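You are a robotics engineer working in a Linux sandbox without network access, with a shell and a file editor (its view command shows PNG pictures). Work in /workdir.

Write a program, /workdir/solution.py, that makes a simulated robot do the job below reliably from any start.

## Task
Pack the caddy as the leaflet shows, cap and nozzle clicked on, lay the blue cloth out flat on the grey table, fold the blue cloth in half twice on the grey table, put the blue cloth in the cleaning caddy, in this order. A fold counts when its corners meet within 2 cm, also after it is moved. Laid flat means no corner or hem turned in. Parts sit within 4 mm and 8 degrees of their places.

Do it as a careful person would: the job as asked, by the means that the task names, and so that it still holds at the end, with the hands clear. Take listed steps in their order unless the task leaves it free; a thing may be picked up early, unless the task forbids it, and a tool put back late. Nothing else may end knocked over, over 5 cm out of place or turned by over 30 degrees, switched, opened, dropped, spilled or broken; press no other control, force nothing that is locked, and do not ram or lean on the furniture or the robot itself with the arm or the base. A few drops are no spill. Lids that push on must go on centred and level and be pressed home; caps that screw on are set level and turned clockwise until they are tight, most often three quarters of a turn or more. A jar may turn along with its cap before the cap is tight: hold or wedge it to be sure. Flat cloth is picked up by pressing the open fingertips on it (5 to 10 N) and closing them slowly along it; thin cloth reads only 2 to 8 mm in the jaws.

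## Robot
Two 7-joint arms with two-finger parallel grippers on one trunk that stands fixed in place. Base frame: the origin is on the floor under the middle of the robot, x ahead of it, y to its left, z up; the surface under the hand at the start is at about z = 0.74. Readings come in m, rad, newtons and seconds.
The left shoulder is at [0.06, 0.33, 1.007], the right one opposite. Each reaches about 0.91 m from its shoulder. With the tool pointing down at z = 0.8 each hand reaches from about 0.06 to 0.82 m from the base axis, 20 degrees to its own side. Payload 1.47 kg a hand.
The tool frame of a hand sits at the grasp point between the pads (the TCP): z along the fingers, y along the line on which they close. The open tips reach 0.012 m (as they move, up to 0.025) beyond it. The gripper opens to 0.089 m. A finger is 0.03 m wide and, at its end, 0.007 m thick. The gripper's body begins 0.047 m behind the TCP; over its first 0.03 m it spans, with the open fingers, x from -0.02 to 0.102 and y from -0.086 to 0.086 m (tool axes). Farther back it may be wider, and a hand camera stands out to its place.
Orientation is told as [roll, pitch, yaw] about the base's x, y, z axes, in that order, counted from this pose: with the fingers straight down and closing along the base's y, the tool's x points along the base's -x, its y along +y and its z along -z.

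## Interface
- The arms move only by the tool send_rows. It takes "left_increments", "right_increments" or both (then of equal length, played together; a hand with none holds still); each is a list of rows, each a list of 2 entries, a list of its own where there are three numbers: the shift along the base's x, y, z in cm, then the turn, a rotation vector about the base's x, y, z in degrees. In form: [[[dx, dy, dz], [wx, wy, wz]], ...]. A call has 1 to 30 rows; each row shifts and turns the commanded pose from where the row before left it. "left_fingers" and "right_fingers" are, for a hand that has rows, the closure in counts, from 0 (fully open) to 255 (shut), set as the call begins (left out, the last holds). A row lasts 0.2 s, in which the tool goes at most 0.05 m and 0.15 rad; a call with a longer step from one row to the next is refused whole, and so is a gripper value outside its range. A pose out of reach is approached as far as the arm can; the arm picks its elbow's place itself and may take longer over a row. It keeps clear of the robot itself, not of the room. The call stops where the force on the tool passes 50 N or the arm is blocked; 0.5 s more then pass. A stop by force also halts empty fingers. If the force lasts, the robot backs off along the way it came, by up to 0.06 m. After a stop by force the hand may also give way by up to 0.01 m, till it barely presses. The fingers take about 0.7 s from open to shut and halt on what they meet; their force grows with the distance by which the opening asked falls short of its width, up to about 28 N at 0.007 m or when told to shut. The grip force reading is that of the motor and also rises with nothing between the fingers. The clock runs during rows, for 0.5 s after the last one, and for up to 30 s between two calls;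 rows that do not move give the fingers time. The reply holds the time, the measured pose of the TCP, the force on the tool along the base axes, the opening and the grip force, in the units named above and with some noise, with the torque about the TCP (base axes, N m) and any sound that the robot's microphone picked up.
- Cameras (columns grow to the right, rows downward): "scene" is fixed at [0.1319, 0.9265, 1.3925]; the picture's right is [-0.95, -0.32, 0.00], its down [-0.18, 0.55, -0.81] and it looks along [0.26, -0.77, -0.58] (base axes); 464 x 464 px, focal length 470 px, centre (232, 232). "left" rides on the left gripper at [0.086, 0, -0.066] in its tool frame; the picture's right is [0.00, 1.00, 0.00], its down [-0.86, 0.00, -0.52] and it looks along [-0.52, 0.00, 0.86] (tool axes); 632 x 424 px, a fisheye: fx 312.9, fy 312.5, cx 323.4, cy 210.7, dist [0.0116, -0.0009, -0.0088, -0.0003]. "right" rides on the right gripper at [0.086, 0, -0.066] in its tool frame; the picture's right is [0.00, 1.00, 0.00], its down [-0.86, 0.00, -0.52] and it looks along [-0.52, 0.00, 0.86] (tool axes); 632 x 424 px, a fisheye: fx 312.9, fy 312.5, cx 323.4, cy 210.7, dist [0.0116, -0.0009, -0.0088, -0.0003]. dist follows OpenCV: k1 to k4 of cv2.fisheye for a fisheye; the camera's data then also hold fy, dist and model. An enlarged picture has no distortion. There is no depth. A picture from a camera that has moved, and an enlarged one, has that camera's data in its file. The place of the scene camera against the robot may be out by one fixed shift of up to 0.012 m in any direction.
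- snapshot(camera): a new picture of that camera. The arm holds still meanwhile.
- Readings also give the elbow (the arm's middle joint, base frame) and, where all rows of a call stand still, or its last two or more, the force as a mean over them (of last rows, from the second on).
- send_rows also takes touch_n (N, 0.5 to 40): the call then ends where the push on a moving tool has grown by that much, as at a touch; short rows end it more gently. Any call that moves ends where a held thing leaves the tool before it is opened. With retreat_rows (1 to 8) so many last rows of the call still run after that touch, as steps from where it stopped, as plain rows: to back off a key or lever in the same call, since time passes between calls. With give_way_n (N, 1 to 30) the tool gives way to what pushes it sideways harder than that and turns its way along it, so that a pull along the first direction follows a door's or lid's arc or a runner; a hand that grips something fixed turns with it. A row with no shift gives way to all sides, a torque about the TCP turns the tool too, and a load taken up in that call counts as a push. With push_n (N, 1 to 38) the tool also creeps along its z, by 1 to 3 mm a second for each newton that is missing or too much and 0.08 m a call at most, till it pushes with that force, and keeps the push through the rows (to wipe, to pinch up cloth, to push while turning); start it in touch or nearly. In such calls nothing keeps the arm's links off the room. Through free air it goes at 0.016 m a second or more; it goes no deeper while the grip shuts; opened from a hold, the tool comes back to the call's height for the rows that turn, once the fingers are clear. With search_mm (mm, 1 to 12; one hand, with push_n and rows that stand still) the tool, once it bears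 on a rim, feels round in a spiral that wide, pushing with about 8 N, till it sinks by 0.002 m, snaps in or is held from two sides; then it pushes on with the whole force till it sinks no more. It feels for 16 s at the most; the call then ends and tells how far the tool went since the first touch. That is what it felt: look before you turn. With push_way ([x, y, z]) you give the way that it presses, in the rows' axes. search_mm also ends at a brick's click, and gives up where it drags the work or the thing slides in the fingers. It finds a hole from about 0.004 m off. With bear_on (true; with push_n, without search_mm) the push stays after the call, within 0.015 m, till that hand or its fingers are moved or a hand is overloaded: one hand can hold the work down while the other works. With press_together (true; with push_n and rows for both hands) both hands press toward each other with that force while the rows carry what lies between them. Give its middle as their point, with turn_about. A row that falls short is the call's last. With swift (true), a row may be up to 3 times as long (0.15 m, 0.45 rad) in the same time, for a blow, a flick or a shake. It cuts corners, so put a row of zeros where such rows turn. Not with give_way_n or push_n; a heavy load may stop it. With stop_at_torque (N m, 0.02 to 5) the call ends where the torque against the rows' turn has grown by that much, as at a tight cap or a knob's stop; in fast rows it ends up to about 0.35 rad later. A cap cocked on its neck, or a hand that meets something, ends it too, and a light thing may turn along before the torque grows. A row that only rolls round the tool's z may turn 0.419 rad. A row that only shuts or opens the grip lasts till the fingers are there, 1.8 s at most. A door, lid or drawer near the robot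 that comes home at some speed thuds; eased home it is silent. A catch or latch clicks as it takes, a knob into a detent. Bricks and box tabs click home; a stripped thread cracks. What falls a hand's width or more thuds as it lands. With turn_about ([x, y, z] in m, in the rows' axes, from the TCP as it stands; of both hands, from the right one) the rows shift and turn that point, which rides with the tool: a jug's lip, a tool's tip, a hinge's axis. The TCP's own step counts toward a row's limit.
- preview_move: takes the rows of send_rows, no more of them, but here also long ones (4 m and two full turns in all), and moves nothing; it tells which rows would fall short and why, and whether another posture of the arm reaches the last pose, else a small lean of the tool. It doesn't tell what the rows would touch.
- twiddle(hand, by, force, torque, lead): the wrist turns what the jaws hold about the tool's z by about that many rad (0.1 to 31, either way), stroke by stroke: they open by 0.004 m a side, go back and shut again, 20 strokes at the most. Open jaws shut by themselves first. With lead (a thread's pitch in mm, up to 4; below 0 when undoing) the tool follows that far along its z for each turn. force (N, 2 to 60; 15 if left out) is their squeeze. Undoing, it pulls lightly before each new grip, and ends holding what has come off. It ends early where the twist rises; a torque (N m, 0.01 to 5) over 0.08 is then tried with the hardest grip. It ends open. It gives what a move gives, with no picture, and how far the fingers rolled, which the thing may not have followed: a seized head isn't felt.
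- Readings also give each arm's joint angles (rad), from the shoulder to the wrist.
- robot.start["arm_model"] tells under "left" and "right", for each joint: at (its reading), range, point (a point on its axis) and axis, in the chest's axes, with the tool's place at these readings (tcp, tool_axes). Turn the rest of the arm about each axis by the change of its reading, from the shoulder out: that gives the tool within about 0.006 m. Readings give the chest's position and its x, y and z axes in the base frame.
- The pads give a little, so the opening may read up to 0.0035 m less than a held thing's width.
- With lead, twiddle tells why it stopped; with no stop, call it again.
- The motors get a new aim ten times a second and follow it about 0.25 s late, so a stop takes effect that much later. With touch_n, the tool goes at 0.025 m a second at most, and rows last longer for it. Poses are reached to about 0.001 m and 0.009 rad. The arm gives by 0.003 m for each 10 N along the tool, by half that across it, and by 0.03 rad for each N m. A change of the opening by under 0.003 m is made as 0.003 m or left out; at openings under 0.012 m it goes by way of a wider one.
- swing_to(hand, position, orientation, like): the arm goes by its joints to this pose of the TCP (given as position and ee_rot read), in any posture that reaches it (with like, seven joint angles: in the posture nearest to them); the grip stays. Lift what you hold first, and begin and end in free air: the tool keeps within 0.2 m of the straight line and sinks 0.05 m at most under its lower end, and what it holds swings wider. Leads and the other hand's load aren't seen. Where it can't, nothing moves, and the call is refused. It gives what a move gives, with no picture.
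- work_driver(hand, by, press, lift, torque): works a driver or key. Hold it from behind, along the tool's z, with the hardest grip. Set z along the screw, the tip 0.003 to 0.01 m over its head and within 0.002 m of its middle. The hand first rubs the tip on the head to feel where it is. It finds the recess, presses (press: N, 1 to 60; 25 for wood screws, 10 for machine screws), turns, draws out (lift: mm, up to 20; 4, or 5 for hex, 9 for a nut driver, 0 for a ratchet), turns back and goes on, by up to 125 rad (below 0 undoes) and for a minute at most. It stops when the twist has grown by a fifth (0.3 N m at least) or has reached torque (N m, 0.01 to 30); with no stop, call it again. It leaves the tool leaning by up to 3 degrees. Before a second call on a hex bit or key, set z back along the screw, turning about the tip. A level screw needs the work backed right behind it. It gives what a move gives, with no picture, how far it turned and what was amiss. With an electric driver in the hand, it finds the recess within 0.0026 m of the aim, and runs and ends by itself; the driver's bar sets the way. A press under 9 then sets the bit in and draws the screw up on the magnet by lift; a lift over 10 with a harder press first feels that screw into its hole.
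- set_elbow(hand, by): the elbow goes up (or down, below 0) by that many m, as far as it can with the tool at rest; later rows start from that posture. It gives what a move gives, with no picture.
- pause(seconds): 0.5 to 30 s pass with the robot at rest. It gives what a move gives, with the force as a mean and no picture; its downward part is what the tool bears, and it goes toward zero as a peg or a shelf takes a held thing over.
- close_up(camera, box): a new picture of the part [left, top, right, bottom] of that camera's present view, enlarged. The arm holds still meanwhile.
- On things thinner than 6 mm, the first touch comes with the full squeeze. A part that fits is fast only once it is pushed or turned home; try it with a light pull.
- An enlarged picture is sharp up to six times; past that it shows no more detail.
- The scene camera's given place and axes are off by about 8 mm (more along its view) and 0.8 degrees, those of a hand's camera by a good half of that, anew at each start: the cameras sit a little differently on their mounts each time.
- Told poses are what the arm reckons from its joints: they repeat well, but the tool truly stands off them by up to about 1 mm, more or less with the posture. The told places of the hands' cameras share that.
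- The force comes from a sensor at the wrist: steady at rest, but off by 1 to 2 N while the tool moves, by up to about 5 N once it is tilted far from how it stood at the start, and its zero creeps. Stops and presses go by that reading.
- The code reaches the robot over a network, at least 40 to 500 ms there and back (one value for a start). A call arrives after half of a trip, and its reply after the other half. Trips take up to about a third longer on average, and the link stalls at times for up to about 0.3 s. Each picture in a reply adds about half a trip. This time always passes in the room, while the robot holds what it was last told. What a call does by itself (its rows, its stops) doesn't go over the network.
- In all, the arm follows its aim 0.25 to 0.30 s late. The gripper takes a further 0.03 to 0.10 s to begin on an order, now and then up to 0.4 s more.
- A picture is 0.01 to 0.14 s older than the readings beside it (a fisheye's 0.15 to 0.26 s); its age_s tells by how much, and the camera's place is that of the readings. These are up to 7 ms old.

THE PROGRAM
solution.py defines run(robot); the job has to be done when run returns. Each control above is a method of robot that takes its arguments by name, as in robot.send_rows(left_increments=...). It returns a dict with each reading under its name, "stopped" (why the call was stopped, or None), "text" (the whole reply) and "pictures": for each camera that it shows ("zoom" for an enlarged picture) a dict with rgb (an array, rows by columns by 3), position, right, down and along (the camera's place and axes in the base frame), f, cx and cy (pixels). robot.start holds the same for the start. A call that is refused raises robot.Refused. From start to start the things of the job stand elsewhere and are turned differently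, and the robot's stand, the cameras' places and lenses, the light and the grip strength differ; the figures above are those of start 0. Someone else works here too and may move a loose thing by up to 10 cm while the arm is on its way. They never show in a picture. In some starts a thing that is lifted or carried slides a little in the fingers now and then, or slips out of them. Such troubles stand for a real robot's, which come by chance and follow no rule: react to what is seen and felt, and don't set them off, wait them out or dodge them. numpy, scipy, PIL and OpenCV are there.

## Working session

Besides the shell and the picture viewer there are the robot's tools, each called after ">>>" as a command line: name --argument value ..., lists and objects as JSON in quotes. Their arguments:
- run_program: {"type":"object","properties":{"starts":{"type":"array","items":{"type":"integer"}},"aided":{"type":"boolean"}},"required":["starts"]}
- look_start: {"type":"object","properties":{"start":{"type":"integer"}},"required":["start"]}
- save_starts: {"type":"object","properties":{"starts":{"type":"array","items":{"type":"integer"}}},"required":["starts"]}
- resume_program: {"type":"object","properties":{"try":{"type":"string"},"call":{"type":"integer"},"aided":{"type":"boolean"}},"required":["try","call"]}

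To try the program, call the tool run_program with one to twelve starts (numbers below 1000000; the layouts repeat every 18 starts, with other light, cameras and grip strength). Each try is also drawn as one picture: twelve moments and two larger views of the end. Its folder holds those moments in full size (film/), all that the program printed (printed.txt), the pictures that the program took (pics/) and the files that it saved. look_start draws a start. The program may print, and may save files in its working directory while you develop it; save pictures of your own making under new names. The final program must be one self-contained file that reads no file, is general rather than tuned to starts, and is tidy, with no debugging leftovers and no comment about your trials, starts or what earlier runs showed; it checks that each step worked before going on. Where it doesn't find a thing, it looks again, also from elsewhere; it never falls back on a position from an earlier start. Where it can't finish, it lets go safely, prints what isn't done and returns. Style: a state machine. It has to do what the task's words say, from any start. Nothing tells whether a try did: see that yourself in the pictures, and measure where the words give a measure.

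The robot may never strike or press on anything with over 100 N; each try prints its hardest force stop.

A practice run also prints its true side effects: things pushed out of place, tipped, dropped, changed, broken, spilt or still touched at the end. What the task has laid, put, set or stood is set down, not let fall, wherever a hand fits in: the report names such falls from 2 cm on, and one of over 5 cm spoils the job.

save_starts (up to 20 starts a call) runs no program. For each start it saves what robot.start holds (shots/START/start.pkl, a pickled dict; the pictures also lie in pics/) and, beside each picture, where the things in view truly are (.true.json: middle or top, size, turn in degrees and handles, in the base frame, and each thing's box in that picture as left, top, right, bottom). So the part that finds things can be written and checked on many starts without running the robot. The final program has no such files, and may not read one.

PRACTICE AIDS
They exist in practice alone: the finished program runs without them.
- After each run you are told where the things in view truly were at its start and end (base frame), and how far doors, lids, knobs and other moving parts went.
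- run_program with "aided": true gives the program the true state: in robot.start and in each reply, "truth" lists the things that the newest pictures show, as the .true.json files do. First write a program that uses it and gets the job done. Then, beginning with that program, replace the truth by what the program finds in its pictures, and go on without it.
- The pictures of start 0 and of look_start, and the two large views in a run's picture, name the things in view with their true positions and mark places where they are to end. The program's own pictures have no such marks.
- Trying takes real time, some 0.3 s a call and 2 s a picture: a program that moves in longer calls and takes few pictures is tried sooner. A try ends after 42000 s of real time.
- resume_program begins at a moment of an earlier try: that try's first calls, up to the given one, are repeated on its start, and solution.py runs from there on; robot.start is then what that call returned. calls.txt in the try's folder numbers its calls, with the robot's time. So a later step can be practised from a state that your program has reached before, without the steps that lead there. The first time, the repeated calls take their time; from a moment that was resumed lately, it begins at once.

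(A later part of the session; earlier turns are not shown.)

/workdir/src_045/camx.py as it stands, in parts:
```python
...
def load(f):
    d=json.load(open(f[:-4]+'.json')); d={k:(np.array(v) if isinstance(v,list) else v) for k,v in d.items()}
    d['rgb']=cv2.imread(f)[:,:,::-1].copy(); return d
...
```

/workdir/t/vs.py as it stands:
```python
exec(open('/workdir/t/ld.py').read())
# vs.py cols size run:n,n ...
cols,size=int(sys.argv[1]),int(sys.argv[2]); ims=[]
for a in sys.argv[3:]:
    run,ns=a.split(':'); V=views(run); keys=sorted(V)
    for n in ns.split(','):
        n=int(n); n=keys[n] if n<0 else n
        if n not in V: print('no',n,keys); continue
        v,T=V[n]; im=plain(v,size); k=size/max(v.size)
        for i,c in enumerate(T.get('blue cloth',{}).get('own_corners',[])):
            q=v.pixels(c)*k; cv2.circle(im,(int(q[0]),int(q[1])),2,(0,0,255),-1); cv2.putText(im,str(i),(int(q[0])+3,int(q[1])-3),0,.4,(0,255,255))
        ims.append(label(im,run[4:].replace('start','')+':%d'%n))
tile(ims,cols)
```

```bash
cd /workdir && cat t/ld.py; python - <<'E'
import pickle,numpy as np,glob,json
for s in range(18):
    T={}
    for f in glob.glob(f'shots/{s}/pics/*.true.json'):
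        for t in json.load(open(f)):
            if 'centre' in t: T.setdefault(t['name'],t)
    b=T.get('parts board'); out=[]
    for nm in ('keyboard brush','screen spray','air blower','spray cap','blower nozzle'):
        t=T.get(nm)
        if t and b:
            y=np.radians(b['yaw']); d=np.array(t['centre'][:2])-b['centre'][:2]
            out.append('%s(%d,%d,%d) t%d'%(nm.split()[-1][:3],1000*d@[np.cos(y),np.sin(y)],1000*d@[-np.sin(y),np.cos(y)],1000*t['centre'][2]-740,t['tilt']))
    print(s,b and b['centre'][:2],b and b['yaw'],*out)
E
grep -n "parts " runs/045_start44/log.txt | head -4 | cut -c1-420
```

```text
import sys,glob,json,pickle,os,time
for _f in sorted(glob.glob('/workdir/src/[a-f]_*.py')):
    if 'old' not in _f: exec(compile(open(_f).read(),_f,'exec'))
np.set_printoptions(precision=4,suppress=True,linewidth=200)
def shots(run):
    calls=[]; last=None
    for c in pickle.load(open(f'/workdir/runs/{run}/calls.pkl','rb')):
        if 'left_position' in c[3]: last=c[3]
        if c[1] in('snapshot','close_up'): calls.append((c[0],c[1],c[2],{**(last or {}),**c[3]}))
    files=[f for f in sorted(glob.glob(f'/workdir/runs/{run}/pics/*.png'),key=lambda f:int(os.path.basename(f).split('_')[0])) if not os.path.basename(f).startswith('000_')]
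    out=[]
    for c,f in zip(calls,files):
        d=json.load(open(f[:-4]+'.json')); d['rgb']=cv2.imread(f)[:,:,::-1].copy(); h=c[2]['camera']; r=c[3]
        pose=None if h=='scene' else (np.array(r[h+'_position']),Rotation.from_euler('xyz',r[h+'_ee_rot']).as_matrix()@TOOL_DOWN)
        out.append(dict(pic=d,hand=h,pose=pose,file=f,reading=r,n=c[0],args=c[2]))
    return out
def sample(img,px):
    px=np.asarray(px,np.float32); sh=px.shape[:-1]; p=px.reshape(-1,sh[-1],2)
    return cv2.remap(img,p[...,0],p[...,1],cv2.INTER_LINEAR,borderMode=cv2.BORDER_REPLICATE).reshape(sh+img.shape[2:])
CAM=np.array([.0864,0,-.066])
def corrected(s,m):
    v=View(s['pic']); R=s['pose'][1]; v.origin=v.origin+R@m[:3]; v.axes=v.axes@turn(R@m[3:6]).T
    if len(m)>6: v.focal=v.focal*(1+m[6])
    return v

def calibrated(run,cache={}):
    S=shots(run); out={}
    for h in HANDS:
        own=[s for s in S if s['hand']==h]; grey=table_grey(View(own[0]['pic']))
        m0=rough_mount(View(own[0]['pic'],own[0]['pose'],grey=grey)); m,met=fine_mount([s['pic'] for s in own[3:5]],own[3]['pose'],m0,grey); out[h]=(m0,m,met,grey)
        for s in own: s['view']=View(s['pic'],s['pose'],m,grey)
    return S,out
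NAMES=['screen spray','air blower','spray cap','blower nozzle','keyboard brush']
def partviews(S):
    out={n:[] for n in NAMES}; k=-1
    for s in S[10:]:
        if s['hand']=='right': k+=1
        else: out[NAMES[k]].append(s)
    return out
def load20(st):
    f=f'/workdir/t/c{st}.pkl'; S=shots(f'020_start{st}')
    if not os.path.exists(f): pickle.dump(calibrated(f'020_start{st}')[1],open(f,'wb'))
    o=pickle.load(open(f,'rb'))
    for s in S: s['view']=View(s['pic'],s['pose'],o[s['hand']][1],o[s['hand']][3])
    return S,pickle.load(open(f'/workdir/runs/020_start{st}/T.pkl','rb'))
PN=dict(zip(NAMES,(SPRAY,BLOWER,CAP,NOZZLE,BRUSH)))
def overlay(v,p,size=500,margin=25):
    im=np.uint8(np.clip(v.rgb*140,0,255))[:,:,::-1].copy(); P,N=p.outline(v); off,fall=edge_offsets(v,p.part.edge_image(v,p.cover(v)),P,N,.0015)
    px=v.pixels(P); a=v.pixels(p.rings()).reshape(-1,2); lo,hi=a.min(0)-margin,a.max(0)+margin; w=(hi-lo).max(); lo=(lo+hi)/2-w/2; k=size/w
    im=cv2.warpAffine(im,np.float32([[k,0,-lo[0]*k],[0,k,-lo[1]*k]]),(size,size))
    for q,o,f in zip(px,off,fall): cv2.circle(im,tuple(np.int32((q-lo)*k+.5)),1,(255,255,255) if abs(o)<.0003 and f>.05 else (255,0,255) if f>.05 else (255,128,0),-1)
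    return im
def tile(ims,cols,f='/workdir/v/a.png'):
    ims=ims+[0*ims[0]]*(-len(ims)%cols); cv2.imwrite(f,np.vstack([np.hstack(ims[i:i+cols]) for i in range(0,len(ims),cols)]))
def views(run):
    """call number -> (View, truth dict)"""
    V=pickle.load(open(f'/workdir/runs/{run}/views.pkl','rb')); S={s['n']:s for s in shots(run)}; out={}
    for n,h,tool,gap,m,g,T in V:
        v=View(S[n]['pic'],tool,m,g,gap); v.file=S[n]['file']; v.hand=h; out[n]=(v,{t['name']:t for t in (T or []) if 'centre' in t})
    return out
def plain(v,size=400):
    im=np.uint8(np.clip(v.rgb*140,0,255))[:,:,::-1].copy(); k=size/max(im.shape[:2]); im=cv2.resize(im,None,fx=k,fy=k,interpolation=cv2.INTER_AREA)
    return cv2.copyMakeBorder(im,0,size-im.shape[0],0,size-im.shape[1],cv2.BORDER_CONSTANT)
def label(im,t): cv2.putText(im,str(t),(3,14),0,.5,(0,0,0),3); cv2.putText(im,str(t),(3,14),0,.5,(255,255,255),1); return im
0 None None
1 None None
2 None None
3 None None
4 None None
5 None None
6 None None
7 None None
8 None None
9 None None
10 None None
11 None None
12 None None
13 None None
14 None None
15 None None
16 None None
17 None None
6:      parts brush s0.39 [0.3889 0.2443 0.802 ] t0.0 ERR[-3.1 -1.7  0. ] T0 | blower s0.89 [0.6144 0.1613 0.766 ] t82.6 ERR[ 4.4  0.3 -0. ] T83 | cap s0.87 [0.4217 0.3389 0.755 ] t0.0 ERR[ 0.7 -0.1 -0. ] T180
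7:      parts brush s0.37 [ 0.727  -0.3996  0.7504] t88.0 ERR[ 335.  -645.6  -51.6] T0 | blower s0.86 [0.6149 0.1617 0.766 ] t82.6 ERR[ 4.9  0.7 -0. ] T83 | cap s0.85 [0.4237 0.3393 0.755 ] t180.0 ERR[2.7 0.3 0. ] T180 | nozzle s0.61 [0.3873 0.2229 0.7809] t0.0 ERR[122.3 -77.1  16.9] T100 | spray s0.52 [0.3145 0.2684 0.8115] t0.0 ERR[ 0.5 -2.6  0.5] T0
26:      parts brush s0.44 [0.3622 0.4096 0.7504] t88.0 ERR[-39.8 164.6 -51.6] T12 | blower s0.89 [0.6103 0.1597 0.766 ] t82.6 ERR[ 0.3 -1.3 -0. ] T83 | cap s0.91 [0.4195 0.344  0.755 ] t0.0 ERR[-1.5  5.   0. ] T180 | nozzle s0.61 [0.236  0.6181 0.7459] t100.0 ERR[-29.  318.1 -18.1] T100
32:      parts brush s0.43 [0.4095 0.2261 0.7684] t88.0 ERR[  7.5 -18.9 -33.6] T12 | blower s0.85 [0.6147 0.161  0.766 ] t82.6 ERR[ 4.7 -0.  -0. ] T83 | cap s0.89 [0.4249 0.3371 0.755 ] t180.0 ERR[ 3.9 -1.9  0. ] T180 | nozzle s0.55 [0.6057 0.1888 0.7459] t100.0 ERR[ 340.7 -111.2  -18.1] T100
```

```bash
cd /workdir && ls shots | head -30 | tr '\n' ' '; ls shots/0 shots/0/* pics | head -20; cat tab.py | head -20
```

```text
0 1 10 11 12 13 14 15 16 17 18 19 2 20 3 36 37 38 4 5 6 7 8 9 shots/0/start.pkl

pics:

shots/0:
pics
start.pkl

shots/0/pics:
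000_left.json
000_left.png
000_left.true.json
000_right.json
000_right.png
000_right.true.json
000_scene.json
000_scene.png
000_scene.true.json
import json,glob,sys
T={}
for s in range(18):
    d={}
    for c in ('scene','left','right'):
        for t in json.load(open(f'shots/{s}/pics/000_{c}.true.json'))['things']:
            k=t['name']+('_top' if 'top' in t else '')
            d[k]=t
    T[s]=d
for n in ['cleaning caddy','parts board','screen spray','air blower','spray cap','blower nozzle','keyboard brush']:
    print(n)
    for s in T:
        t=T[s].get(n)
        if t: print('  ',s,t['centre'],t['size'],t['yaw'],t['tilt'],t['foot_top_z'])
for s in T:
    t=T[s]['blue cloth']; print(s,t['centre'],t['top_z'],t['lies_open'],T[s]['grey table_top']['top'],T[s]['grey table_top']['yaw'], set(T[s])-set(T[0]))
```

```bash
cd /workdir && python - <<'E'
import pickle,numpy as np,glob,json
for s in range(18):
    T={}
    for f in glob.glob(f'shots/{s}/pics/*.true.json'):
        for t in json.load(open(f))['things']:
            if 'centre' in t: T.setdefault(t['name'],t)
    b=T.get('parts board'); out=[]
    for nm in ('keyboard brush','screen spray','air blower','spray cap','blower nozzle'):
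        t=T.get(nm)
        if t and b:
            y=np.radians(b['yaw']); d=np.array(t['centre'][:2])-b['centre'][:2]
            out.append('%s(%d,%d,%d)t%d'%(nm.split()[-1][:3],1000*d@[np.cos(y),np.sin(y)],1000*d@[-np.sin(y),np.cos(y)],1000*t['centre'][2]-740,t['tilt']))
    print(s,b and b['centre'][:2],b and b['yaw'],*out)
E
python t/vs.py 3 500 045_start44:3,10,26
```

```text
0 [0.402, 0.252] -66.0 bru(0,0,62)t0 spr(121,77,18)t90 blo(0,155,65)t0 cap(17,-68,33)t0 noz(-37,53,24)t100
1 [0.486, 0.341] -87.0 bru(0,0,62)t0 spr(-114,132,19)t90 blo(34,151,65)t0 cap(36,-126,33)t0 noz(-59,-137,6)t100
2 [0.394, 0.294] -82.0 bru(0,0,62)t0 spr(26,51,71)t0 blo(-116,138,26)t83 cap(73,-191,15)t180 noz(-35,-54,24)t100
3 [0.42, 0.249] -102.0 bru(0,0,62)t0 spr(25,59,71)t0 blo(-16,139,65)t0 cap(25,-115,33)t0 noz(73,-63,6)t100
4 [0.396, 0.401] -94.0 bru(0,0,62)t0 spr(0,62,71)t0 blo(105,131,26)t83 cap(-50,-175,14)t90 noz(47,16,6)t100
5 [0.393, 0.349] -86.0 bru(0,0,62)t0 spr(106,160,18)t90 blo(-104,147,26)t83 cap(-33,-54,33)t0 noz(28,-190,6)t100
6 [0.483, 0.288] -76.0 bru(0,0,62)t0 spr(-31,104,71)t0 blo(99,129,26)t83 cap(-70,-117,14)t90 noz(-10,53,24)t100
7 [0.53, 0.314] -101.0 bru(0,0,62)t0 spr(-26,-101,71)t0 blo(31,156,65)t0 cap(13,-154,33)t0 noz(34,79,24)t100
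8 [0.392, 0.246] -106.0 bru(0,0,62)t0 spr(-2,-81,71)t0 blo(21,232,26)t83 cap(-97,2,15)t180 noz(-16,-136,24)t100
9 [0.457, 0.334] -73.0 bru(0,0,62)t0 spr(1,-132,71)t0 blo(111,53,26)t83 cap(67,-66,14)t90 noz(-60,118,14)t72
10 [0.518, 0.302] -108.0 bru(0,0,62)t0 spr(-15,-234,18)t90 blo(115,151,26)t83 cap(-93,-81,15)t180 noz(58,37,6)t100
11 [0.425, 0.297] -81.0 bru(0,0,62)t0 spr(110,135,18)t90 blo(-117,117,26)t83 cap(48,-178,14)t90 noz(5,-93,24)t100
12 [0.512, 0.303] -100.0 bru(0,0,62)t0 spr(-132,32,19)t90 blo(68,234,26)t83 cap(-38,131,33)t0 noz(51,-80,6)t100
13 [0.382, 0.275] -84.0 bru(0,0,62)t0 spr(124,-35,19)t90 blo(-7,152,65)t0 cap(-23,74,33)t0 noz(0,-34,24)t100
14 [0.421, 0.372] -98.0 bru(0,0,62)t0 spr(111,32,18)t90 blo(34,147,65)t0 cap(-73,47,14)t90 noz(-67,123,6)t100
15 [0.488, 0.251] -96.0 bru(0,0,62)t0 spr(-17,-121,71)t0 blo(5,156,65)t0 cap(-68,-57,14)t90 noz(34,-64,24)t100
16 [0.387, 0.304] -95.0 bru(0,0,62)t0 spr(0,62,71)t0 blo(-111,-153,26)t83 cap(37,-129,33)t0 noz(-37,-46,24)t100
17 [0.375, 0.266] -92.0 bru(0,0,62)t0 spr(131,16,18)t90 blo(-110,107,26)t83 cap(17,97,33)t0 noz(-35,19,24)t100
no 3 [9, 10, 13, 18, 24, 26, 29, 30, 32, 36, 37, 39, 40, 44, 47, 48, 50, 52, 55, 56, 58, 60, 61, 68, 69, 70, 71, 73, 74, 83, 84, 86, 87, 93, 103, 104, 106, 107, 108, 109, 111, 117, 126, 128, 129, 131, 132, 133, 134, 136, 137, 146, 147, 149, 150, 152, 153, 155, 156, 158, 159, 161, 162, 164, 165, 167, 168, 170, 171]
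```

View /workdir/v/a.png

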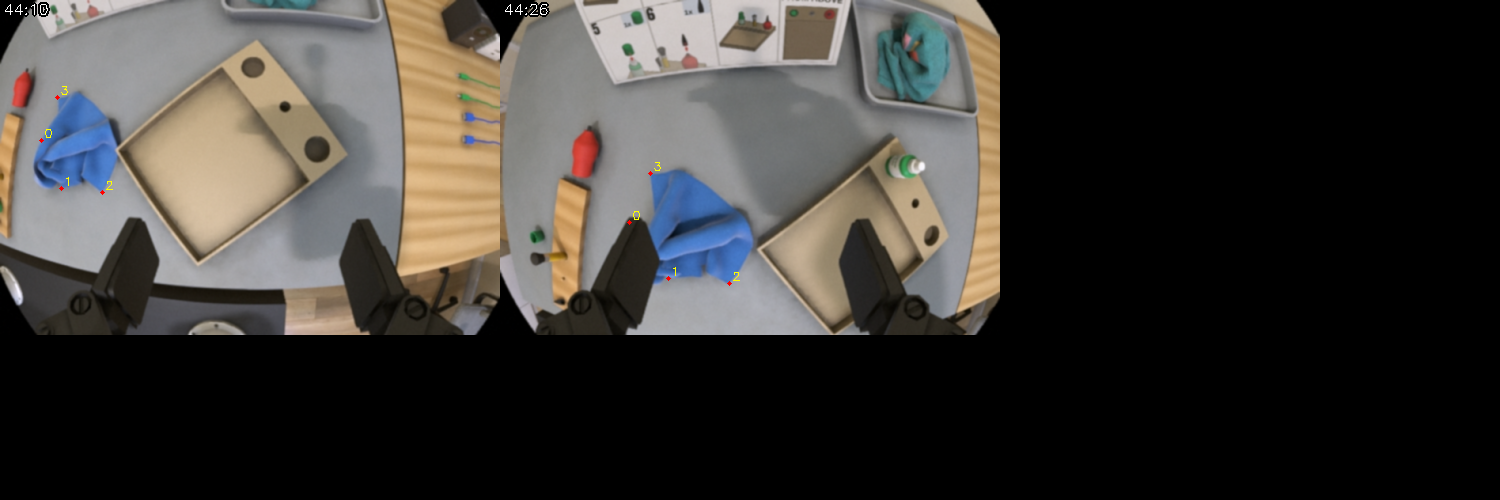

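```bash
cd /workdir && for r in runs/045_start* runs/030_start*; do echo -n "$(basename $r) "; grep "parts " $r/log.txt | sed -n 2p | tr '|' '\n' | sed -E 's/ *parts//; s/ ?([a-z]+) s([0-9.]+) \[.*\] t([0-9]+).* ERR\[ *(-?[0-9]+)\.[0-9]* +(-?[0-9]+)\.[0-9]* +(-?[0-9]+)\..*\] T([0-9]+).*/\1:\2(\4,\5,\6)/' | tr '\n' ' '; echo; done | cut -c1-200
```

```text
045_start36 nozzle:0.56(-41,-73,16) cap:0.31(-0,-4,0) brush:0.35(316,-627,-51) blower:0.88(8,-1,-17) spray:0.74(3,-0,0) 
045_start38 nozzle:0.57(0,-1,-18) brush:0.32(372,-694,-51) blower:0.86(5,1,-0) spray:0.63(2,-3,-17) cap:0.86(0,-1,0) 
045_start39 brush:0.41(-2,2,0) cap:0.74(-6,-6,-18) spray:0.59(0,-1,0) nozzle:0.62(1,2,-0) blower:0.83(2,-1,0) 
045_start40 nozzle:0.73(5,3,-0) blower:0.88(5,3,-0) brush:0.41(3,-0,0) cap:0.88(5,3,-0) spray:0.53(4,3,0) 
045_start42 nozzle:0.52(10,1,16) brush:0.38(-2,-2,0) blower:0.87(3,0,-0) cap:0.88(2,-0,-0) spray:0.66(3,0,0) 
045_start44 brush:0.37(335,-645,-51) blower:0.86(4,0,-0) cap:0.85(2,0,0) nozzle:0.61(122,-77,16) spray:0.52(0,-2,0) 
045_start47 nozzle:0.58(247,-8,-18) cap:0.84(10,6,19) brush:0.36(302,-682,-51) blower:0.88(2,2,-0) spray:0.69(4,3,0) 
045_start48 nozzle:0.72(-1,-1,-0) brush:0.33(-7,-2,0) blower:0.80(-24,12,21) cap:0.91(-3,0,0) spray:0.80(-3,-5,-0) 
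045_start50 nozzle:0.68(-0,-1,-0) cap:0.90(-0,-0,-0) blower:0.89(7,-1,-17) spray:0.74(2,2,0) brush:0.43(-3,-1,0) 
045_start51 nozzle:0.71(-23,85,-18) brush:0.38(-2,0,0) cap:0.84(0,0,-0) blower:0.91(10,-3,-17) spray:0.50(1,1,0) 
045_start52 nozzle:0.56(-1,3,-18) brush:0.43(0,1,0) cap:0.85(-7,-4,-18) spray:0.52(1,1,0) blower:0.88(3,0,-0) 
045_start53 nozzle:0.60(14,9,-0) brush:0.34(-1,-1,0) cap:0.76(-0,2,-0) blower:0.87(1,1,-0) spray:0.80(0,3,0) 
030_start0 nozzle:0.48(5,5,-0) cap:0.56(-0,-0,0) brush:0.38(-0,1,0) blower:0.88(6,0,-17) spray:0.77(-2,3,0) 
030_start1 nozzle:0.66(2,0,-0) brush:0.39(-4,-2,0) blower:0.89(10,-0,-17) cap:0.44(-2,-0,-18) spray:0.73(1,0,-0) 
030_start11 nozzle:0.62(240,-8,-18) brush:0.41(-5,0,0) cap:0.83(-2,0,-0) blower:0.88(-2,1,-0) spray:0.73(-0,4,0) 
030_start12 nozzle:0.72(1,4,17) brush:0.33(-2,-2,0) blower:0.67(-25,15,-0) cap:0.91(13,2,-18) spray:0.80(0,0,-0) 
030_start13 nozzle:0.50(20,-7,16) cap:0.82(0,0,0) blower:0.87(6,-1,-17) spray:0.66(-0,2,-0) 
030_start16 nozzle:0.53(-1,3,-18) cap:0.84(-8,-3,-18) spray:0.58(1,2,0) brush:0.38(-2,-0,0) blower:0.89(1,1,-0) 
030_start2 brush:0.37(0,0,0) nozzle:0.59(-0,1,-18) blower:0.87(5,5,-0) spray:0.61(1,-0,-17) cap:0.84(0,4,0) 
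030_start3 brush:0.34(-2,2,0) cap:0.71(-5,-5,-18) nozzle:0.64(3,1,-0) blower:0.81(0,0,0) spray:0.62(4,-7,-17) 
030_start4 nozzle:0.74(-0,-0,-0) brush:0.36(-1,-4,0) blower:0.87(-2,0,-0) spray:0.49(-0,-0,0) cap:0.87(-0,-0,-0) 
030_start5 nozzle:0.42(318,102,16) spray:0.78(-3,3,0) brush:0.37(-5,0,0) blower:0.87(0,1,-0) cap:0.87(-4,6,-18) 
030_start6 nozzle:0.55(9,2,16) brush:0.37(-4,1,0) blower:0.86(1,1,-0) cap:0.86(1,0,-0) spray:0.69(8,2,-17) 
030_start8 nozzle:0.45(78,6,-18) brush:0.41(-2,-1,0) blower:0.85(-1,2,-0) cap:0.90(-1,0,0) spray:0.50(0,-2,0) 
```

```bash
cd /workdir && cat t/ed.py && cat src/h_fold.py
```

```text
def sub(f,a,b,n=1):
    s=open(f).read(); assert s.count(a)>=1,(f,a); open(f,'w').write(s.replace(a,b) if n==0 else s.replace(a,b,n))
def func(f,name,new):
    """replace a def (method or function) by new text"""
    import re
    s=open(f).read(); m=re.search(r'^( *)def %s\('%name,s,re.M); assert m,(f,name); ind=len(m.group(1)); lines=s[m.start():].split('\n'); k=1
    while k<len(lines) and (not lines[k].strip() or len(lines[k])-len(lines[k].lstrip())>ind): k+=1
    while not lines[k-1].strip(): k-=1
    open(f,'w').write(s[:m.start()]+new.strip('\n')+'\n'+'\n'.join(lines[k:]))
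A,B,C,D,E,F,G,H=['/workdir/src/'+n+'.py' for n in('a_base','b_sight','c_parts','d_room','e_plan','f_cloth','g_pack','h_fold')]


# ---------------------------------------------------------------- folding the cloth

STEPS = ("pack the caddy", "lay the cloth out flat", "fold the cloth once", "fold the cloth twice", "put the cloth in the caddy")


class Folder(Packer):
    """The states that lay the cloth flat, fold it twice and put it in the caddy."""

    def __init__(self, robot):
        super().__init__(robot)
        self.hem = self.quad = self.flap = self.open_side = self.overhanging = None
        self.pinches, self.lower_corners, self.misleading = {}, {}, []
        self.cloth_centre, self.shear, self.steps_done = np.array([0.44, 0.0, TABLE]), 0.0, 0

    def after_packing(self):
        self.steps_done = 1
        if self.room.cloth.any():
            self.cloth_centre = GRID[self.room.cloth].mean(0)
        return self.find_corners

    def go(self, routes, step=Body.STEP, gap=None, **options):
        gaps = None if gap is None else dict.fromkeys(routes, gap)
        return self.body.follow(self.body.through(routes, step), gaps, **options)

    def shift(self, hands, shifts, step=Body.STEP, gap=None, **options):
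        """Moves the hands through places that are given from where each of them is."""
        return self.go({hand: [(self.body.at(hand) + shift, None) for shift in shifts] for hand in hands}, step, gap, **options)

    def holds_cloth(self, hands):
        return all(0.0008 < self.body.gap(hand) < 0.016 for hand in hands)

    def planner(self):
        return ClothPlanner(self.body, self.room)

    def outline(self, hand, point, radius):
        return Outline(self.cameras.look(hand, point + radius * SPOKES, 0.0))

    def note_cloth(self, outline):
        """Takes the cloth's place from an outline, and tells whether that is where it was expected."""
        before = self.cloth_centre
        if outline.area > 0.005:
            self.cloth_centre = at_height(outline.points.mean(0), TABLE)
            self.room.cloth = paint(np.zeros(GRID.shape[:2], np.float32), outline.points, 1) > 0
        return outline.area > 0.005 and np.linalg.norm(self.cloth_centre - before) < 0.06

    def look_at_folded(self, radius):
        """The cloth's four sides as seen from straight above; the other hand meanwhile looks where the caddy is."""
        for _ in range(3):
            x, y, _ = self.cloth_centre
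            caddy = self.room.slabs[CADDY].centre
            self.travel({"left": overhead(x, y, 0.99 + radius, 20), "right": overhead(caddy[0], min(caddy[1], y - 0.33))},
                        gaps=dict.fromkeys(HANDS, FULL_GAP))
            outline = self.outline("left", self.cloth_centre, radius)
            if outline.seen.mean() < 0.9:
                outline = Outline(self.cameras.look("left"))
            if self.note_cloth(outline):
                break
        self.see_slab(CADDY, self.cameras.look("right"))
        return outline.quad

    def hover(self, poses, gap=FULL_GAP):
        return self.travel({hand: (at_height(p, 0.86), R) for hand, (p, R) in poses.items()}, gaps=dict.fromkeys(poses, gap))

    def see_pinch(self, hand, pinch, within):
        return self.outline(hand, pinch.point, within + 0.045).pinch_near(pinch, within)

    def still_there(self, hand, corner):
        """Whether a close look shows a corner of the folded cloth where it was."""
        points = self.outline(hand, corner.point, 0.07).points
        return np.linalg.norm(points[(points @ corner.outward).argmax()] - corner.point) < 0.025

    def trust(self, pinch):
        """A place's score, less for each time that a try near it came to nothing."""
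        return pinch.score - 0.5 * sum(np.linalg.norm(pinch.point - point) < 0.015 for point in self.misleading)

    def find_corners(self):
        """Looks at the crumpled cloth from both sides, and picks two places on one hem to lift it by."""
        self.attempt("find two corners of the cloth", 12)
        x, y, _ = self.cloth_centre
        self.room.cloth_top, self.steps_done = TABLE + 0.075, 1
        self.travel({hand: overhead(x, y + 0.15 * side, 1.14, 22) for hand, side in SIDE.items()},
                    gaps=dict.fromkeys(HANDS, FULL_GAP))
        wide = {hand: self.cameras.look(hand) for hand in HANDS}
        self.see_slab(CADDY, wide["right"])
        self.see_slab(BOARD, wide["left"])
        whole = max((Outline(view) for view in wide.values()), key=lambda outline: outline.area)
        if not self.note_cloth(whole):
            return self.find_corners if whole.area > 0.005 else self.find_cloth
        planner = self.planner()
        if planner.flat_place(1)[1] < 0.006 and BOARD in self.room.slabs and not self.attempts["make room for the cloth"]:
            return self.widen_gap
        return self.choose_hem(planner, {hand: Outline(self.cameras.look(hand, whole.points[::10], 0.02)) for hand in HANDS})

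    def whole_hems(self, outlines):
        """Pairs of corners, with how likely each is the two ends of a hem that runs counter-clockwise (1)
        or clockwise (-1) from the right hand's to the left hand's."""
        outline = outlines["left"]
        for left, right, way in product(*(outlines[hand].corners[:5] for hand in HANDS), (1, -1)):
            start, apart = outline.index_of(right.point), np.linalg.norm(left.point - right.point)
            length = way * (outline.index_of(left.point) - start) % len(outline.points)
            if 250 < length < 400 and 0.15 < apart < CLOTH_SIDE + 0.02 and left.point[1] > right.point[1] - 0.08:
                pinches = {"left": left.pinch(left.edges[int(way < 0)]), "right": right.pinch(right.edges[int(way > 0)])}
                trusts, straight = [self.trust(pinch) for pinch in pinches.values()], apart > max(0.32, length / 1100)
                wheeled = abs(unit(left.point - right.point)[0])
                merit = (min(trusts) + 0.3 * sum(trusts) + (0.6 - 0.6 * wheeled if straight else -0.3 - 0.6 * (way < 0))
                         - 50 * max(outline.hollow(start, way * length) - 0.012, 0) - 0.02 * max(length - 365, 0))
                yield merit, way, pinches, 0.135

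    def part_hems(self, outlines):
        """Corners, each with a place some way along a hem that leads off from it, and how likely that is one free hem."""
        for (hand, outline), way in product(outlines.items(), (1, -1)):
            spin = -SIDE[hand] * way
            for corner, length in product(outline.corners[:3], range(150, 300, 10)):
                start = outline.index_of(corner.point)
                held, short = corner.pinch(corner.edges[int(spin > 0)]), outline.hem_at(start + spin * length, spin)
                if short and (held.point - short.point)[1] * SIDE[hand] > -0.05:
                    merit = (self.trust(held) + self.trust(short) + length / 400 + 0.3 - 0.4 * (way < 0)
                             - 40 * max(outline.hollow(start, spin * length) - 0.005, 0))
                    yield 0.2 * merit, way, {hand: held, other(hand): short}, max(0.0004 * length, 0.08)

    def choose_hem(self, planner, outlines):
        """Takes the likeliest hem that the hands can get at and lift, and finds where it is to be laid;
        the cloth is first drawn clear where the only good ones lie too close to something."""
        places, crowded = {}, None
        hems = sorted([*self.whole_hems(outlines), *self.part_hems(outlines)], key=lambda hem: -hem[0])
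        for merit, way, pinches, half in hems[:80]:
            if crowded and merit < 0.9:
                break
            short_hand = next((hand for hand in HANDS if not pinches[hand].at_corner), None)
            if way not in places:
                places[way], _ = planner.flat_place(way)
            self.hem, self.pinches = replace(places[way], half=half, short_hand=short_hand), pinches
            poses, _ = holding_poses(pinches)
            routes = {hand: [pinches[hand].pose()] + route for hand, route in hoisting(poses, self.hem).items()}
            if hands_apart(poses) > 0.025 and planner.ease([routes], 0.04, 0.11)[0] > 0.02:
                return self.take_hem
            free = {hand: pinch for hand, pinch in pinches.items() if planner.free_run(*pinch.pose(), np.zeros((1, 3)))}
            if len(free) == 1 and merit > 0.33 and not crowded and self.attempts["draw the cloth clear"] < 3:
                crowded = self.hem, free
        if crowded is None:
            return self.find_corners
        self.hem, self.pinches = crowded
        return self.draw_clear

    def draw_clear(self):
        """Presses the fingertips on the place that is free, and draws the cloth towards that hand's side."""
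        self.attempt("draw the cloth clear", 3)
        (hand, pinch), = self.pinches.items()
        p, R = pinch.pose(0.02, -0.008)
        shifts = np.linspace(0, 0.085, 18)[:, None] * unit(SIDE[hand] * self.hem.line + 2 * (self.hem.middle - self.cloth_centre))
        way = shifts[max(self.planner().free_run(p, R, shifts) - 1, 0)]
        if self.hover({hand: (p, R)}, 0.02) and self.see_pinch(hand, pinch, 0.025):
            self.go({hand: [(p + z * UP, R) for z in (0.06, 0.03, 0.008)]}, 0.02)
            self.go({hand: [(p, R)] * 3}, push_n=5)
            self.shift([hand], [way], 0.008, push_n=5)
            self.shift([hand], [0.02 * UP, 0.08 * UP], 0.02)
            self.cloth_centre = self.cloth_centre + way / 2
        return self.find_corners

    def find_cloth(self):
        x, y = LOOKOUTS[self.attempt("find the cloth", 6) % len(LOOKOUTS)]
        self.note_cloth(Outline(self.look_down_on(x, y)))
        return self.find_corners

    def widen_gap(self):
        """Pushes the end of the board that is in the cloth's way a little aside."""
        self.attempt("make room for the cloth", 1)
        board = self.room.slabs[BOARD]
        side = np.sign(board.own(self.room.slabs[CADDY].centre)[0])
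        self.push_board(side, {along: 5 * board.place([0, along, 0])[1] for along in (-0.11, -0.08, 0.08, 0.11)}, 0.055)
        return self.find_corners

    def pinch_hem(self, pinches):
        """Pinches those places after a close look, and tells whether all are then held; if not, none is."""
        todo = {hand: pinch for hand, pinch in pinches.items() if not self.holds_cloth([hand])}
        for gap, outside, within in ((0.04, 0.005, 0.025), (0.05, 0.01, 0.04)):
            if not self.hover({hand: pinch.pose() for hand, pinch in todo.items()}, gap):
                break
            seen = {hand: self.see_pinch(hand, pinch, within) for hand, pinch in todo.items()}
            if None in seen.values():
                self.misleading += [todo[hand].point for hand in todo if seen[hand] is None]
                break
            poses = {hand: pinch.pose(gap, outside) for hand, pinch in seen.items()}
            self.go({hand: [(p + 0.06 * UP, R), (p + 0.03 * UP, R), (p + 0.008 * UP, R)] for hand, (p, R) in poses.items()}, 0.02)
            self.go({hand: [pose] * 3 for hand, pose in poses.items()}, push_n=7)
            self.shift(seen, [0.0005 * UP] * 2, gap=0)
            todo = {hand: seen[hand] for hand in seen if not self.holds_cloth([hand])}
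            if not todo:
                return True
            self.shift(todo, [0.02 * UP, 0.06 * UP], 0.02)
        self.misleading += [pinch.point for pinch in todo.values()]
        for hand in set(pinches) - set(todo):
            self.body.move(hand, at_height(self.body.at(hand), 0.803), step=0.02)
            self.let_cloth_go([hand], pinches[hand].out)
        return False

    def let_cloth_go(self, hands, out):
        """Opens while moving outward, so that the pinched pleat unrolls."""
        self.shift(hands, [0.05 * out, 0.05 * out + 0.03 * UP], 0.025, 0.05)

    def take_hem(self):
        poses, first = holding_poses(self.pinches)
        if first is not None:
            if not self.pinch_hem({first: self.pinches[first]}):
                return self.find_corners
            self.shift([first], [poses[first][0] - self.pinches[first].pose()[0]], 0.02)
        return self.hang_cloth if self.pinch_hem(self.pinches) else self.find_corners

    def hang_cloth(self):
        """Lifts the cloth till it hangs free, and stretches the hem between the hands."""
        self.attempt("lay the cloth flat", 7)
        self.go(hoisting({hand: self.body.pose(hand) for hand in HANDS}, self.hem))
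        self.go(replace(self.hem, half=0.175).routes(LAYING[:1]), touch_n=2)
        return self.draw_out

    def draw_out(self):
        """Draws the hanging cloth out over the table; one that is held short of a corner goes that much less to that side."""
        half = np.linalg.norm(self.body.at("left") - self.body.at("right")) / 2 - 0.002
        aside = SIDE.get(self.hem.short_hand, 0) * (half - Hem.half) * self.hem.line
        self.go(replace(self.hem, middle=self.hem.middle + aside, half=half).routes(LAYING), 0.035)
        self.let_cloth_go(HANDS, self.hem.out)
        self.cloth_centre, self.misleading = self.hem.middle, []
        return self.check_flat

    def check_flat(self):
        self.quad = self.look_at_folded(0.24)
        if self.quad is None or not self.quad.is_flat(0.009 + 0.0015 * self.attempts["lay the cloth flat"]):
            return self.find_corners
        self.room.cloth_top, self.steps_done = TABLE + 0.03, 2
        return self.first_fold

    def first_fold(self):
        """Lifts the cloth by its near hem and lays half of it down, turned so that the hands can later take an end."""
        self.attempt("fold the cloth", 5)
        out = self.quad.normal(-heading(0))
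        line = np.cross(out, UP)
        self.hem = self.planner().strip_place()
        corners = {hand: self.quad.corner(out + side * line) for hand, side in SIDE.items()}
        far = [self.quad.corner(side * line - out).point for side in SIDE.values()]
        self.shear = (corners["left"].point + corners["right"].point - far[0] - far[1]) @ unit(far[0] - far[1]) / 2
        self.pinches = {hand: corners[hand].pinch(-side * line) for hand, side in SIDE.items()}
        if self.shear < 0:
            self.pinches["left"].inset = LIMP_INSET
        if not self.pinch_hem(self.pinches):
            return self.check_flat
        self.hem.half = np.linalg.norm(self.body.at("left") - self.body.at("right")) / 2
        lifted = Hem(self.quad.centre, line, out, self.hem.half)
        rising, turning = lifted.routes([(0.07, 1.0), (0.04, HANG + 0.01)]), wheeling(lifted.poses(0.04, HANG + 0.01), self.hem.poses(*HALVING[0]))
        self.go({hand: [(self.body.at(hand) + 0.03 * UP, None)] + rising[hand] + turning[hand] for hand in HANDS}, 0.035)
        return self.lay_half

    def lay_half(self):
        """Drags the lower hem over the table till its corners trail, lays half of the cloth down and looks where they
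        lie; it is lifted again if one of them is turned in."""
        hem, tries = self.hem, self.attempt("lay half of the cloth down", 15)
        self.body.still(HANDS, 2)
        self.go(hem.routes(HALVING[1:]), 0.03)
        if not self.holds_cloth(HANDS):
            return self.put_cloth_down
        self.lower_corners, whole = {}, True
        for hand, side in SIDE.items():
            expected = Corner(hem.middle + side * CLOTH_SIDE / 2 * hem.line, np.array([-hem.out, -side * hem.line]))
            outline = self.outline(hand, expected.point, 0.09)
            seen = outline.square_corner(expected, 0.05)
            self.lower_corners[hand] = (seen or expected).point
            whole &= seen is not None and outline.distance_to(seen.point) < 0.013
        if whole or tries % 3 == 0:
            return self.close_first_fold
        self.go(hem.routes([(-0.1, 0.95), (0.0, 1.1), HALVING[0]]), 0.035)
        return self.lay_half

    def put_cloth_down(self):
        """Lets a cloth that one hand has lost down on the table, to be laid out anew."""
        self.go({hand: [(at_height(self.body.at(hand), 0.815), None)] for hand in HANDS}, 0.03)
        self.let_cloth_go(HANDS, self.hem.out)
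        self.cloth_centre = self.hem.middle
        return self.find_corners

    def close_first_fold(self):
        """Brings the held corners down on the lower ones, sharing out the cloth's skew; the lower layer is left
        standing out a little at the far end."""
        targets = [self.lower_corners[hand] + self.shear / 2 * side * self.hem.out
                   + (max(self.shear / 2, 0.002) - side * self.pinches[hand].inset) * self.hem.line for hand, side in SIDE.items()]
        line = unit(at_height(targets[0] - targets[1], 0))
        self.hem = Hem(np.mean(targets, axis=0), line, np.cross(UP, line), self.hem.half)
        self.go(self.hem.routes([(-0.057, 0.825), (-0.045, 0.81)]), 0.02)
        self.let_cloth_go(HANDS, self.hem.out)
        self.cloth_centre, self.open_side = self.hem.middle - CLOTH_SIDE / 4 * self.hem.out, self.hem.out
        return self.check_first_fold

    def check_first_fold(self):
        self.quad = self.look_at_folded(0.22)
        if self.quad is None or not self.quad.measures(CLOTH_SIDE + 0.004, CLOTH_SIDE / 2, 0.022):
            return self.find_corners
        self.steps_done, self.open_side = 3, self.quad.normal(self.open_side)
        return self.second_fold

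    def second_fold(self):
        """Ploughs up both layers at the far end, with the outer fingers on the table."""
        self.attempt("fold the cloth again", 6)
        end, gap = self.quad.normal(np.cross(UP, self.open_side)), 0.048
        corner, across = self.quad.corner(self.open_side + 2 * end), np.cross(end, UP)
        lean = turn(np.radians(4) * np.cross(UP, end))
        tips = {hand: (at_height(place + 0.005 * end, TABLE + 0.0003), lean @ tool_axes(azimuth_of(camera)))
                for hand, (place, camera) in side_by_side(corner.point, end, across).items()}
        poses = {hand: (by_tip(tip, R, gap, end), R) for hand, (tip, R) in tips.items()}
        self.hover({hand: (p + (0.02 if hand == "right" else 0.1) * R[:, 0], R) for hand, (p, R) in poses.items()})
        if not self.still_there("right", corner):
            return self.check_first_fold
        self.go({hand: [(p + 0.07 * UP, R), (p + 0.012 * UP, R), (p + 0.003 * UP, R)] for hand, (p, R) in poses.items()}, 0.025, gap)
        if not all(self.body.is_at(hand, p + 0.003 * UP, R, 0.006) for hand, (p, R) in poses.items()):
            self.shift(HANDS, [0.08 * UP])
            return self.check_first_fold
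        self.go({hand: [(p - 0.001 * UP, R)] * 3 for hand, (p, R) in poses.items()}, push_n=5)
        for share in (2 / 3, 1 / 3):
            self.shift(HANDS, [-gap / 6 * end], gap=share * gap, push_n=5)
        self.shift(HANDS, [-0.005 * end + 0.001 * UP] * 2, gap=0)
        if not self.holds_cloth(HANDS):
            self.shift(HANDS, [np.zeros(3), 0.02 * end + 0.01 * UP, 0.02 * end + 0.06 * UP], 0.02, 0.03)
            return self.check_first_fold
        self.flap = (corner, end)
        return self.close_second_fold

    def close_second_fold(self):
        """Turns the end over, looks whether the strip has slid meanwhile, and wipes the held hems down on the near ones."""
        corner, end = self.flap
        across, target = np.cross(end, UP), self.quad.corner(self.open_side - 2 * end)
        goal = target.point + 0.047 * end + (self.body.at("right") - corner.point) @ across * across
        way = at_height(goal - self.body.at("right"), 0)
        self.shift(HANDS, [share * way + z * UP for share, z in ((0.02, 0.02), (0.2, 0.09), (0.5, 0.12), (0.8, 0.075))], 0.025)
        seen = self.outline("right", target.point, 0.08).square_corner(target, 0.03) or target
        way = at_height(goal + (seen.point - target.point) @ end * end, 0.781) - self.body.at("right")
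        self.shift(HANDS, [way + 0.012 * end + 0.015 * UP, way], 0.02)
        self.shift(HANDS, [-0.065 * end, -0.07 * end + 0.03 * UP], 0.02, 0.03)
        self.go({hand: [(self.body.at(hand) + 0.06 * self.body.pose(hand)[1][:, 0] + 0.07 * UP, None)] for hand in HANDS})
        self.cloth_centre = target.point + CLOTH_SIDE / 4 * (end - across)
        return self.check_second_fold

    def check_second_fold(self):
        self.quad = self.look_at_folded(0.15)
        if self.quad is None or not self.quad.measures(CLOTH_SIDE / 2 + 0.003, CLOTH_SIDE / 2 + 0.003, 0.025):
            return self.find_corners
        self.steps_done, self.open_side = 4, self.quad.normal(self.open_side)
        return self.push_to_edge

    def open_corner(self):
        """The corner of the twice folded cloth at which its own four corners lie."""
        return self.quad.corner(self.open_side + np.cross(self.open_side, UP))

    def push_to_edge(self):
        """The right hand's lower pad waits below the table's edge, and the left hand's open fingers push the folded
        cloth by its far side till its open corner stands out over that pad."""
        self.attempt("bring the cloth to the table's edge", 6)
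        corner, forward = self.open_corner().point, self.quad.normal(np.cross(self.open_side, UP))
        back = np.mean([self.quad.corner(side * self.open_side - forward).point for side in (1, -1)], axis=0)
        touch, R = at_height(back - 0.011 * forward, TABLE + tip_length(FULL_GAP) + 0.0015), tool_axes(azimuth_of(-forward))

        def short_of_edge(point, x=NEAR_EDGE - OVERHANG):
            return max((x - point[0]) / forward[0], 0) * forward

        def waiting(y, z=TABLE - 0.0195):
            return under_edge(NEAR_EDGE - 0.006, y + 0.011, z)

        beside = (corner + short_of_edge(corner))[1] - 0.04
        if not self.travel({"left": (at_height(touch - 0.016 * forward, 0.86), R), "right": waiting(beside, 0.82)},
                           gaps={"left": FULL_GAP, "right": 0.08}):
            return self.check_second_fold
        if not self.still_there("left", self.quad.corner(self.open_side - forward)):
            return self.check_second_fold
        self.go({"left": [(touch - 0.016 * forward + z * UP, R) for z in (0.02, 0.002, 0, 0)],
                 "right": [under_edge(0.191, beside, TABLE + z) for z in (0.015, -0.005)] + [waiting(beside)] * 2}, 0.02)
        push = short_of_edge(corner, NEAR_EDGE + 0.005)
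        for _ in range(4):
            touch, corner = touch + push, corner + push
            self.go({"right": [waiting((corner + short_of_edge(corner))[1])], "left": [(touch, R)]}, 0.012 if push[0] < -0.03 else 0.005)
            self.cloth_centre = corner + CLOTH_SIDE / 4 * (-forward - self.open_side)
            corner = self.see_overhang(corner)
            if corner is None:
                break
            push = short_of_edge(corner)
            if push[0] > -0.002:
                self.overhanging = corner
                return self.take_folded
        self.shift(HANDS, [0.1 * UP], 0.02)
        return self.check_second_fold

    def see_overhang(self, expected):
        """The open corner as the right hand sees it from the side: how near the layers reach, and how far to the right."""
        view = self.cameras.look("right", expected, 0.05)
        blue = cv2.morphologyEx(np.uint8(view.coloured("blue")), cv2.MORPH_OPEN, np.ones((3, 3)))
        points = view.on_level(np.argwhere(blue)[:, ::-1], CLOTH_LEVEL)
        points = points[np.linalg.norm(points - expected, axis=1) < 0.06]
        if len(points) < 100:
            return None
        x = points[:, 0].min()
        return np.array([x, points[points[:, 0] < x + 0.02, 1].min(), CLOTH_LEVEL])

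    def take_folded(self):
        """Raises the pad under the open corner, slides it in while the left hand holds against, and takes the four
        layers by their faces; then lifts a little and looks whether one of them has stayed behind."""
        tries, corner = self.attempt("pick up the folded cloth", 4), self.overhanging
        y, inside = corner[1] + 0.011, (NEAR_EDGE + 0.007, corner[1] + 0.011, TABLE + 0.005, 38)
        rising = [(NEAR_EDGE - 0.006, y, TABLE + z, lean) for z, lean in ((-0.019, 30), (-0.004, 33), (0.004, 38))]
        self.go({"right": [under_edge(*station) for station in rising + [inside]]}, 0.005)
        if not self.body.is_at("right", *under_edge(*inside), 0.004):
            self.shift(HANDS, [[-0.004, 0, 0.004], [-0.004, 0, 0.1]], 0.015)
            return self.check_second_fold
        for gap in (0.055, 0.035, 0.018, 0.0):
            self.go({"right": [under_edge(*inside, max(gap, 0.006))]}, gap=gap)
        self.shift(["left"], [[0.012, 0, 0], [0.012, 0, 0.1]], 0.025)
        p, R = self.body.pose("right")
        self.go({"right": [(p + [0.004, 0, 0.02], R), (p + [0.035, 0.012, 0.07], R)]}, 0.015)
        patch = corner + box_points((0.008, 0.022), (0.006, 0.018), (0, 0), 0.003)
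        view = self.cameras.look("right", corner, 0.06)
        if self.holds_cloth(["right"]) and (tries > 2 or not np.nanmean(view.sample(view.coloured("blue"), patch)) > 0.5):
            return self.hoist_folded
        self.go({"right": [(p + [0.012, 0, 0.02], R), (p + [0.008, 0, 0.003], R)]}, 0.015)
        self.shift(["right"], [np.zeros(3), [-0.03, 0, 0.012], [-0.04, 0, 0.08]], 0.015, 0.04)
        return self.check_second_fold

    def hoist_folded(self):
        """Lifts the cloth till it hangs by that corner."""
        p, R = self.body.pose("right")
        self.travel({"left": overhead(*LOOKOUTS[0])})
        hanging = p + [0.085, 0, 0.23]
        self.go({"right": [(p + [0.035, 0, 0.06], R), (hanging, tool_axes(-np.pi / 2)),
                           (at_height(hanging, STOWING[0][1]), None)]}, 0.03)
        return self.stow_folded

    def stow_folded(self):
        """Carries the cloth to the caddy, looks whether that is still in its place, and draws the cloth into its tray."""
        self.attempt("find the caddy's tray", 6)
        (route, way), before = self.planner().stowing(), self.room.slabs[CADDY].place(CADDY.outline)
        self.body.follow({"right": self.body.rows_along("right", self.body.way_round("right", *route[0]), 0.035)})
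        self.body.still(["right"], 2)
        if not self.holds_cloth(["right"]):
            return self.find_corners
        view = self.cameras.look("right")
        self.confirm_slab(CADDY, view, view.coloured("blue")) or self.see_slab(CADDY, view)
        if np.abs(self.room.slabs[CADDY].place(CADDY.outline) - before).max() > 0.012:
            return self.stow_folded
        self.go({"right": route}, 0.025)
        if not self.body.is_at("right", *route[-1], 0.015):
            raise GiveUp("the hand doesn't get down into the caddy's tray")
        self.shift(["right"], [0.012 * way + 0.004 * UP, 0.03 * way + 0.03 * UP, 0.03 * way + 0.08 * UP], 0.015, 0.035)
        return self.check_stowed

    def check_stowed(self):
        """Looks whether the cloth lies within the tray and still has its folded size."""
        caddy = self.room.slabs[CADDY]
        tray = caddy.place(CADDY.pockets[0].mean(0))
        self.travel({"right": overhead(*tray[:2], 1.1, 20)}, gaps={"right": FULL_GAP})
        outline = Outline(self.cameras.look("right", tray + 0.17 * SPOKES, 0.0), HOLE_FLOOR + 0.008)
        beyond = np.abs([caddy.own(point) - CADDY.pockets[0].mean(0) for point in outline.points[::10]]) - np.ptp(CADDY.pockets[0], axis=0) / 2
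        if outline.area < 0.7 * (CLOTH_SIDE / 2) ** 2 or beyond[:, :2].max() > 0.015:
            raise GiveUp("the cloth doesn't lie within the caddy's tray")
        self.steps_done = 5
        return self.finish

    def finish(self):
        for hand in HANDS:
            self.park(hand)

    def let_everything_go(self):
        """Lowers what the hands hold till it rests on something, opens them and takes them clear."""
        for hand in (hand for hand in HANDS if 0.0008 < self.body.gap(hand) < 0.055 and self.body.grips(hand)):
            self.body.move(hand, at_height(self.body.at(hand), LOW), step=0.01, touch_n=3)
            self.let_go(hand, FULL_GAP)
        self.finish()
```

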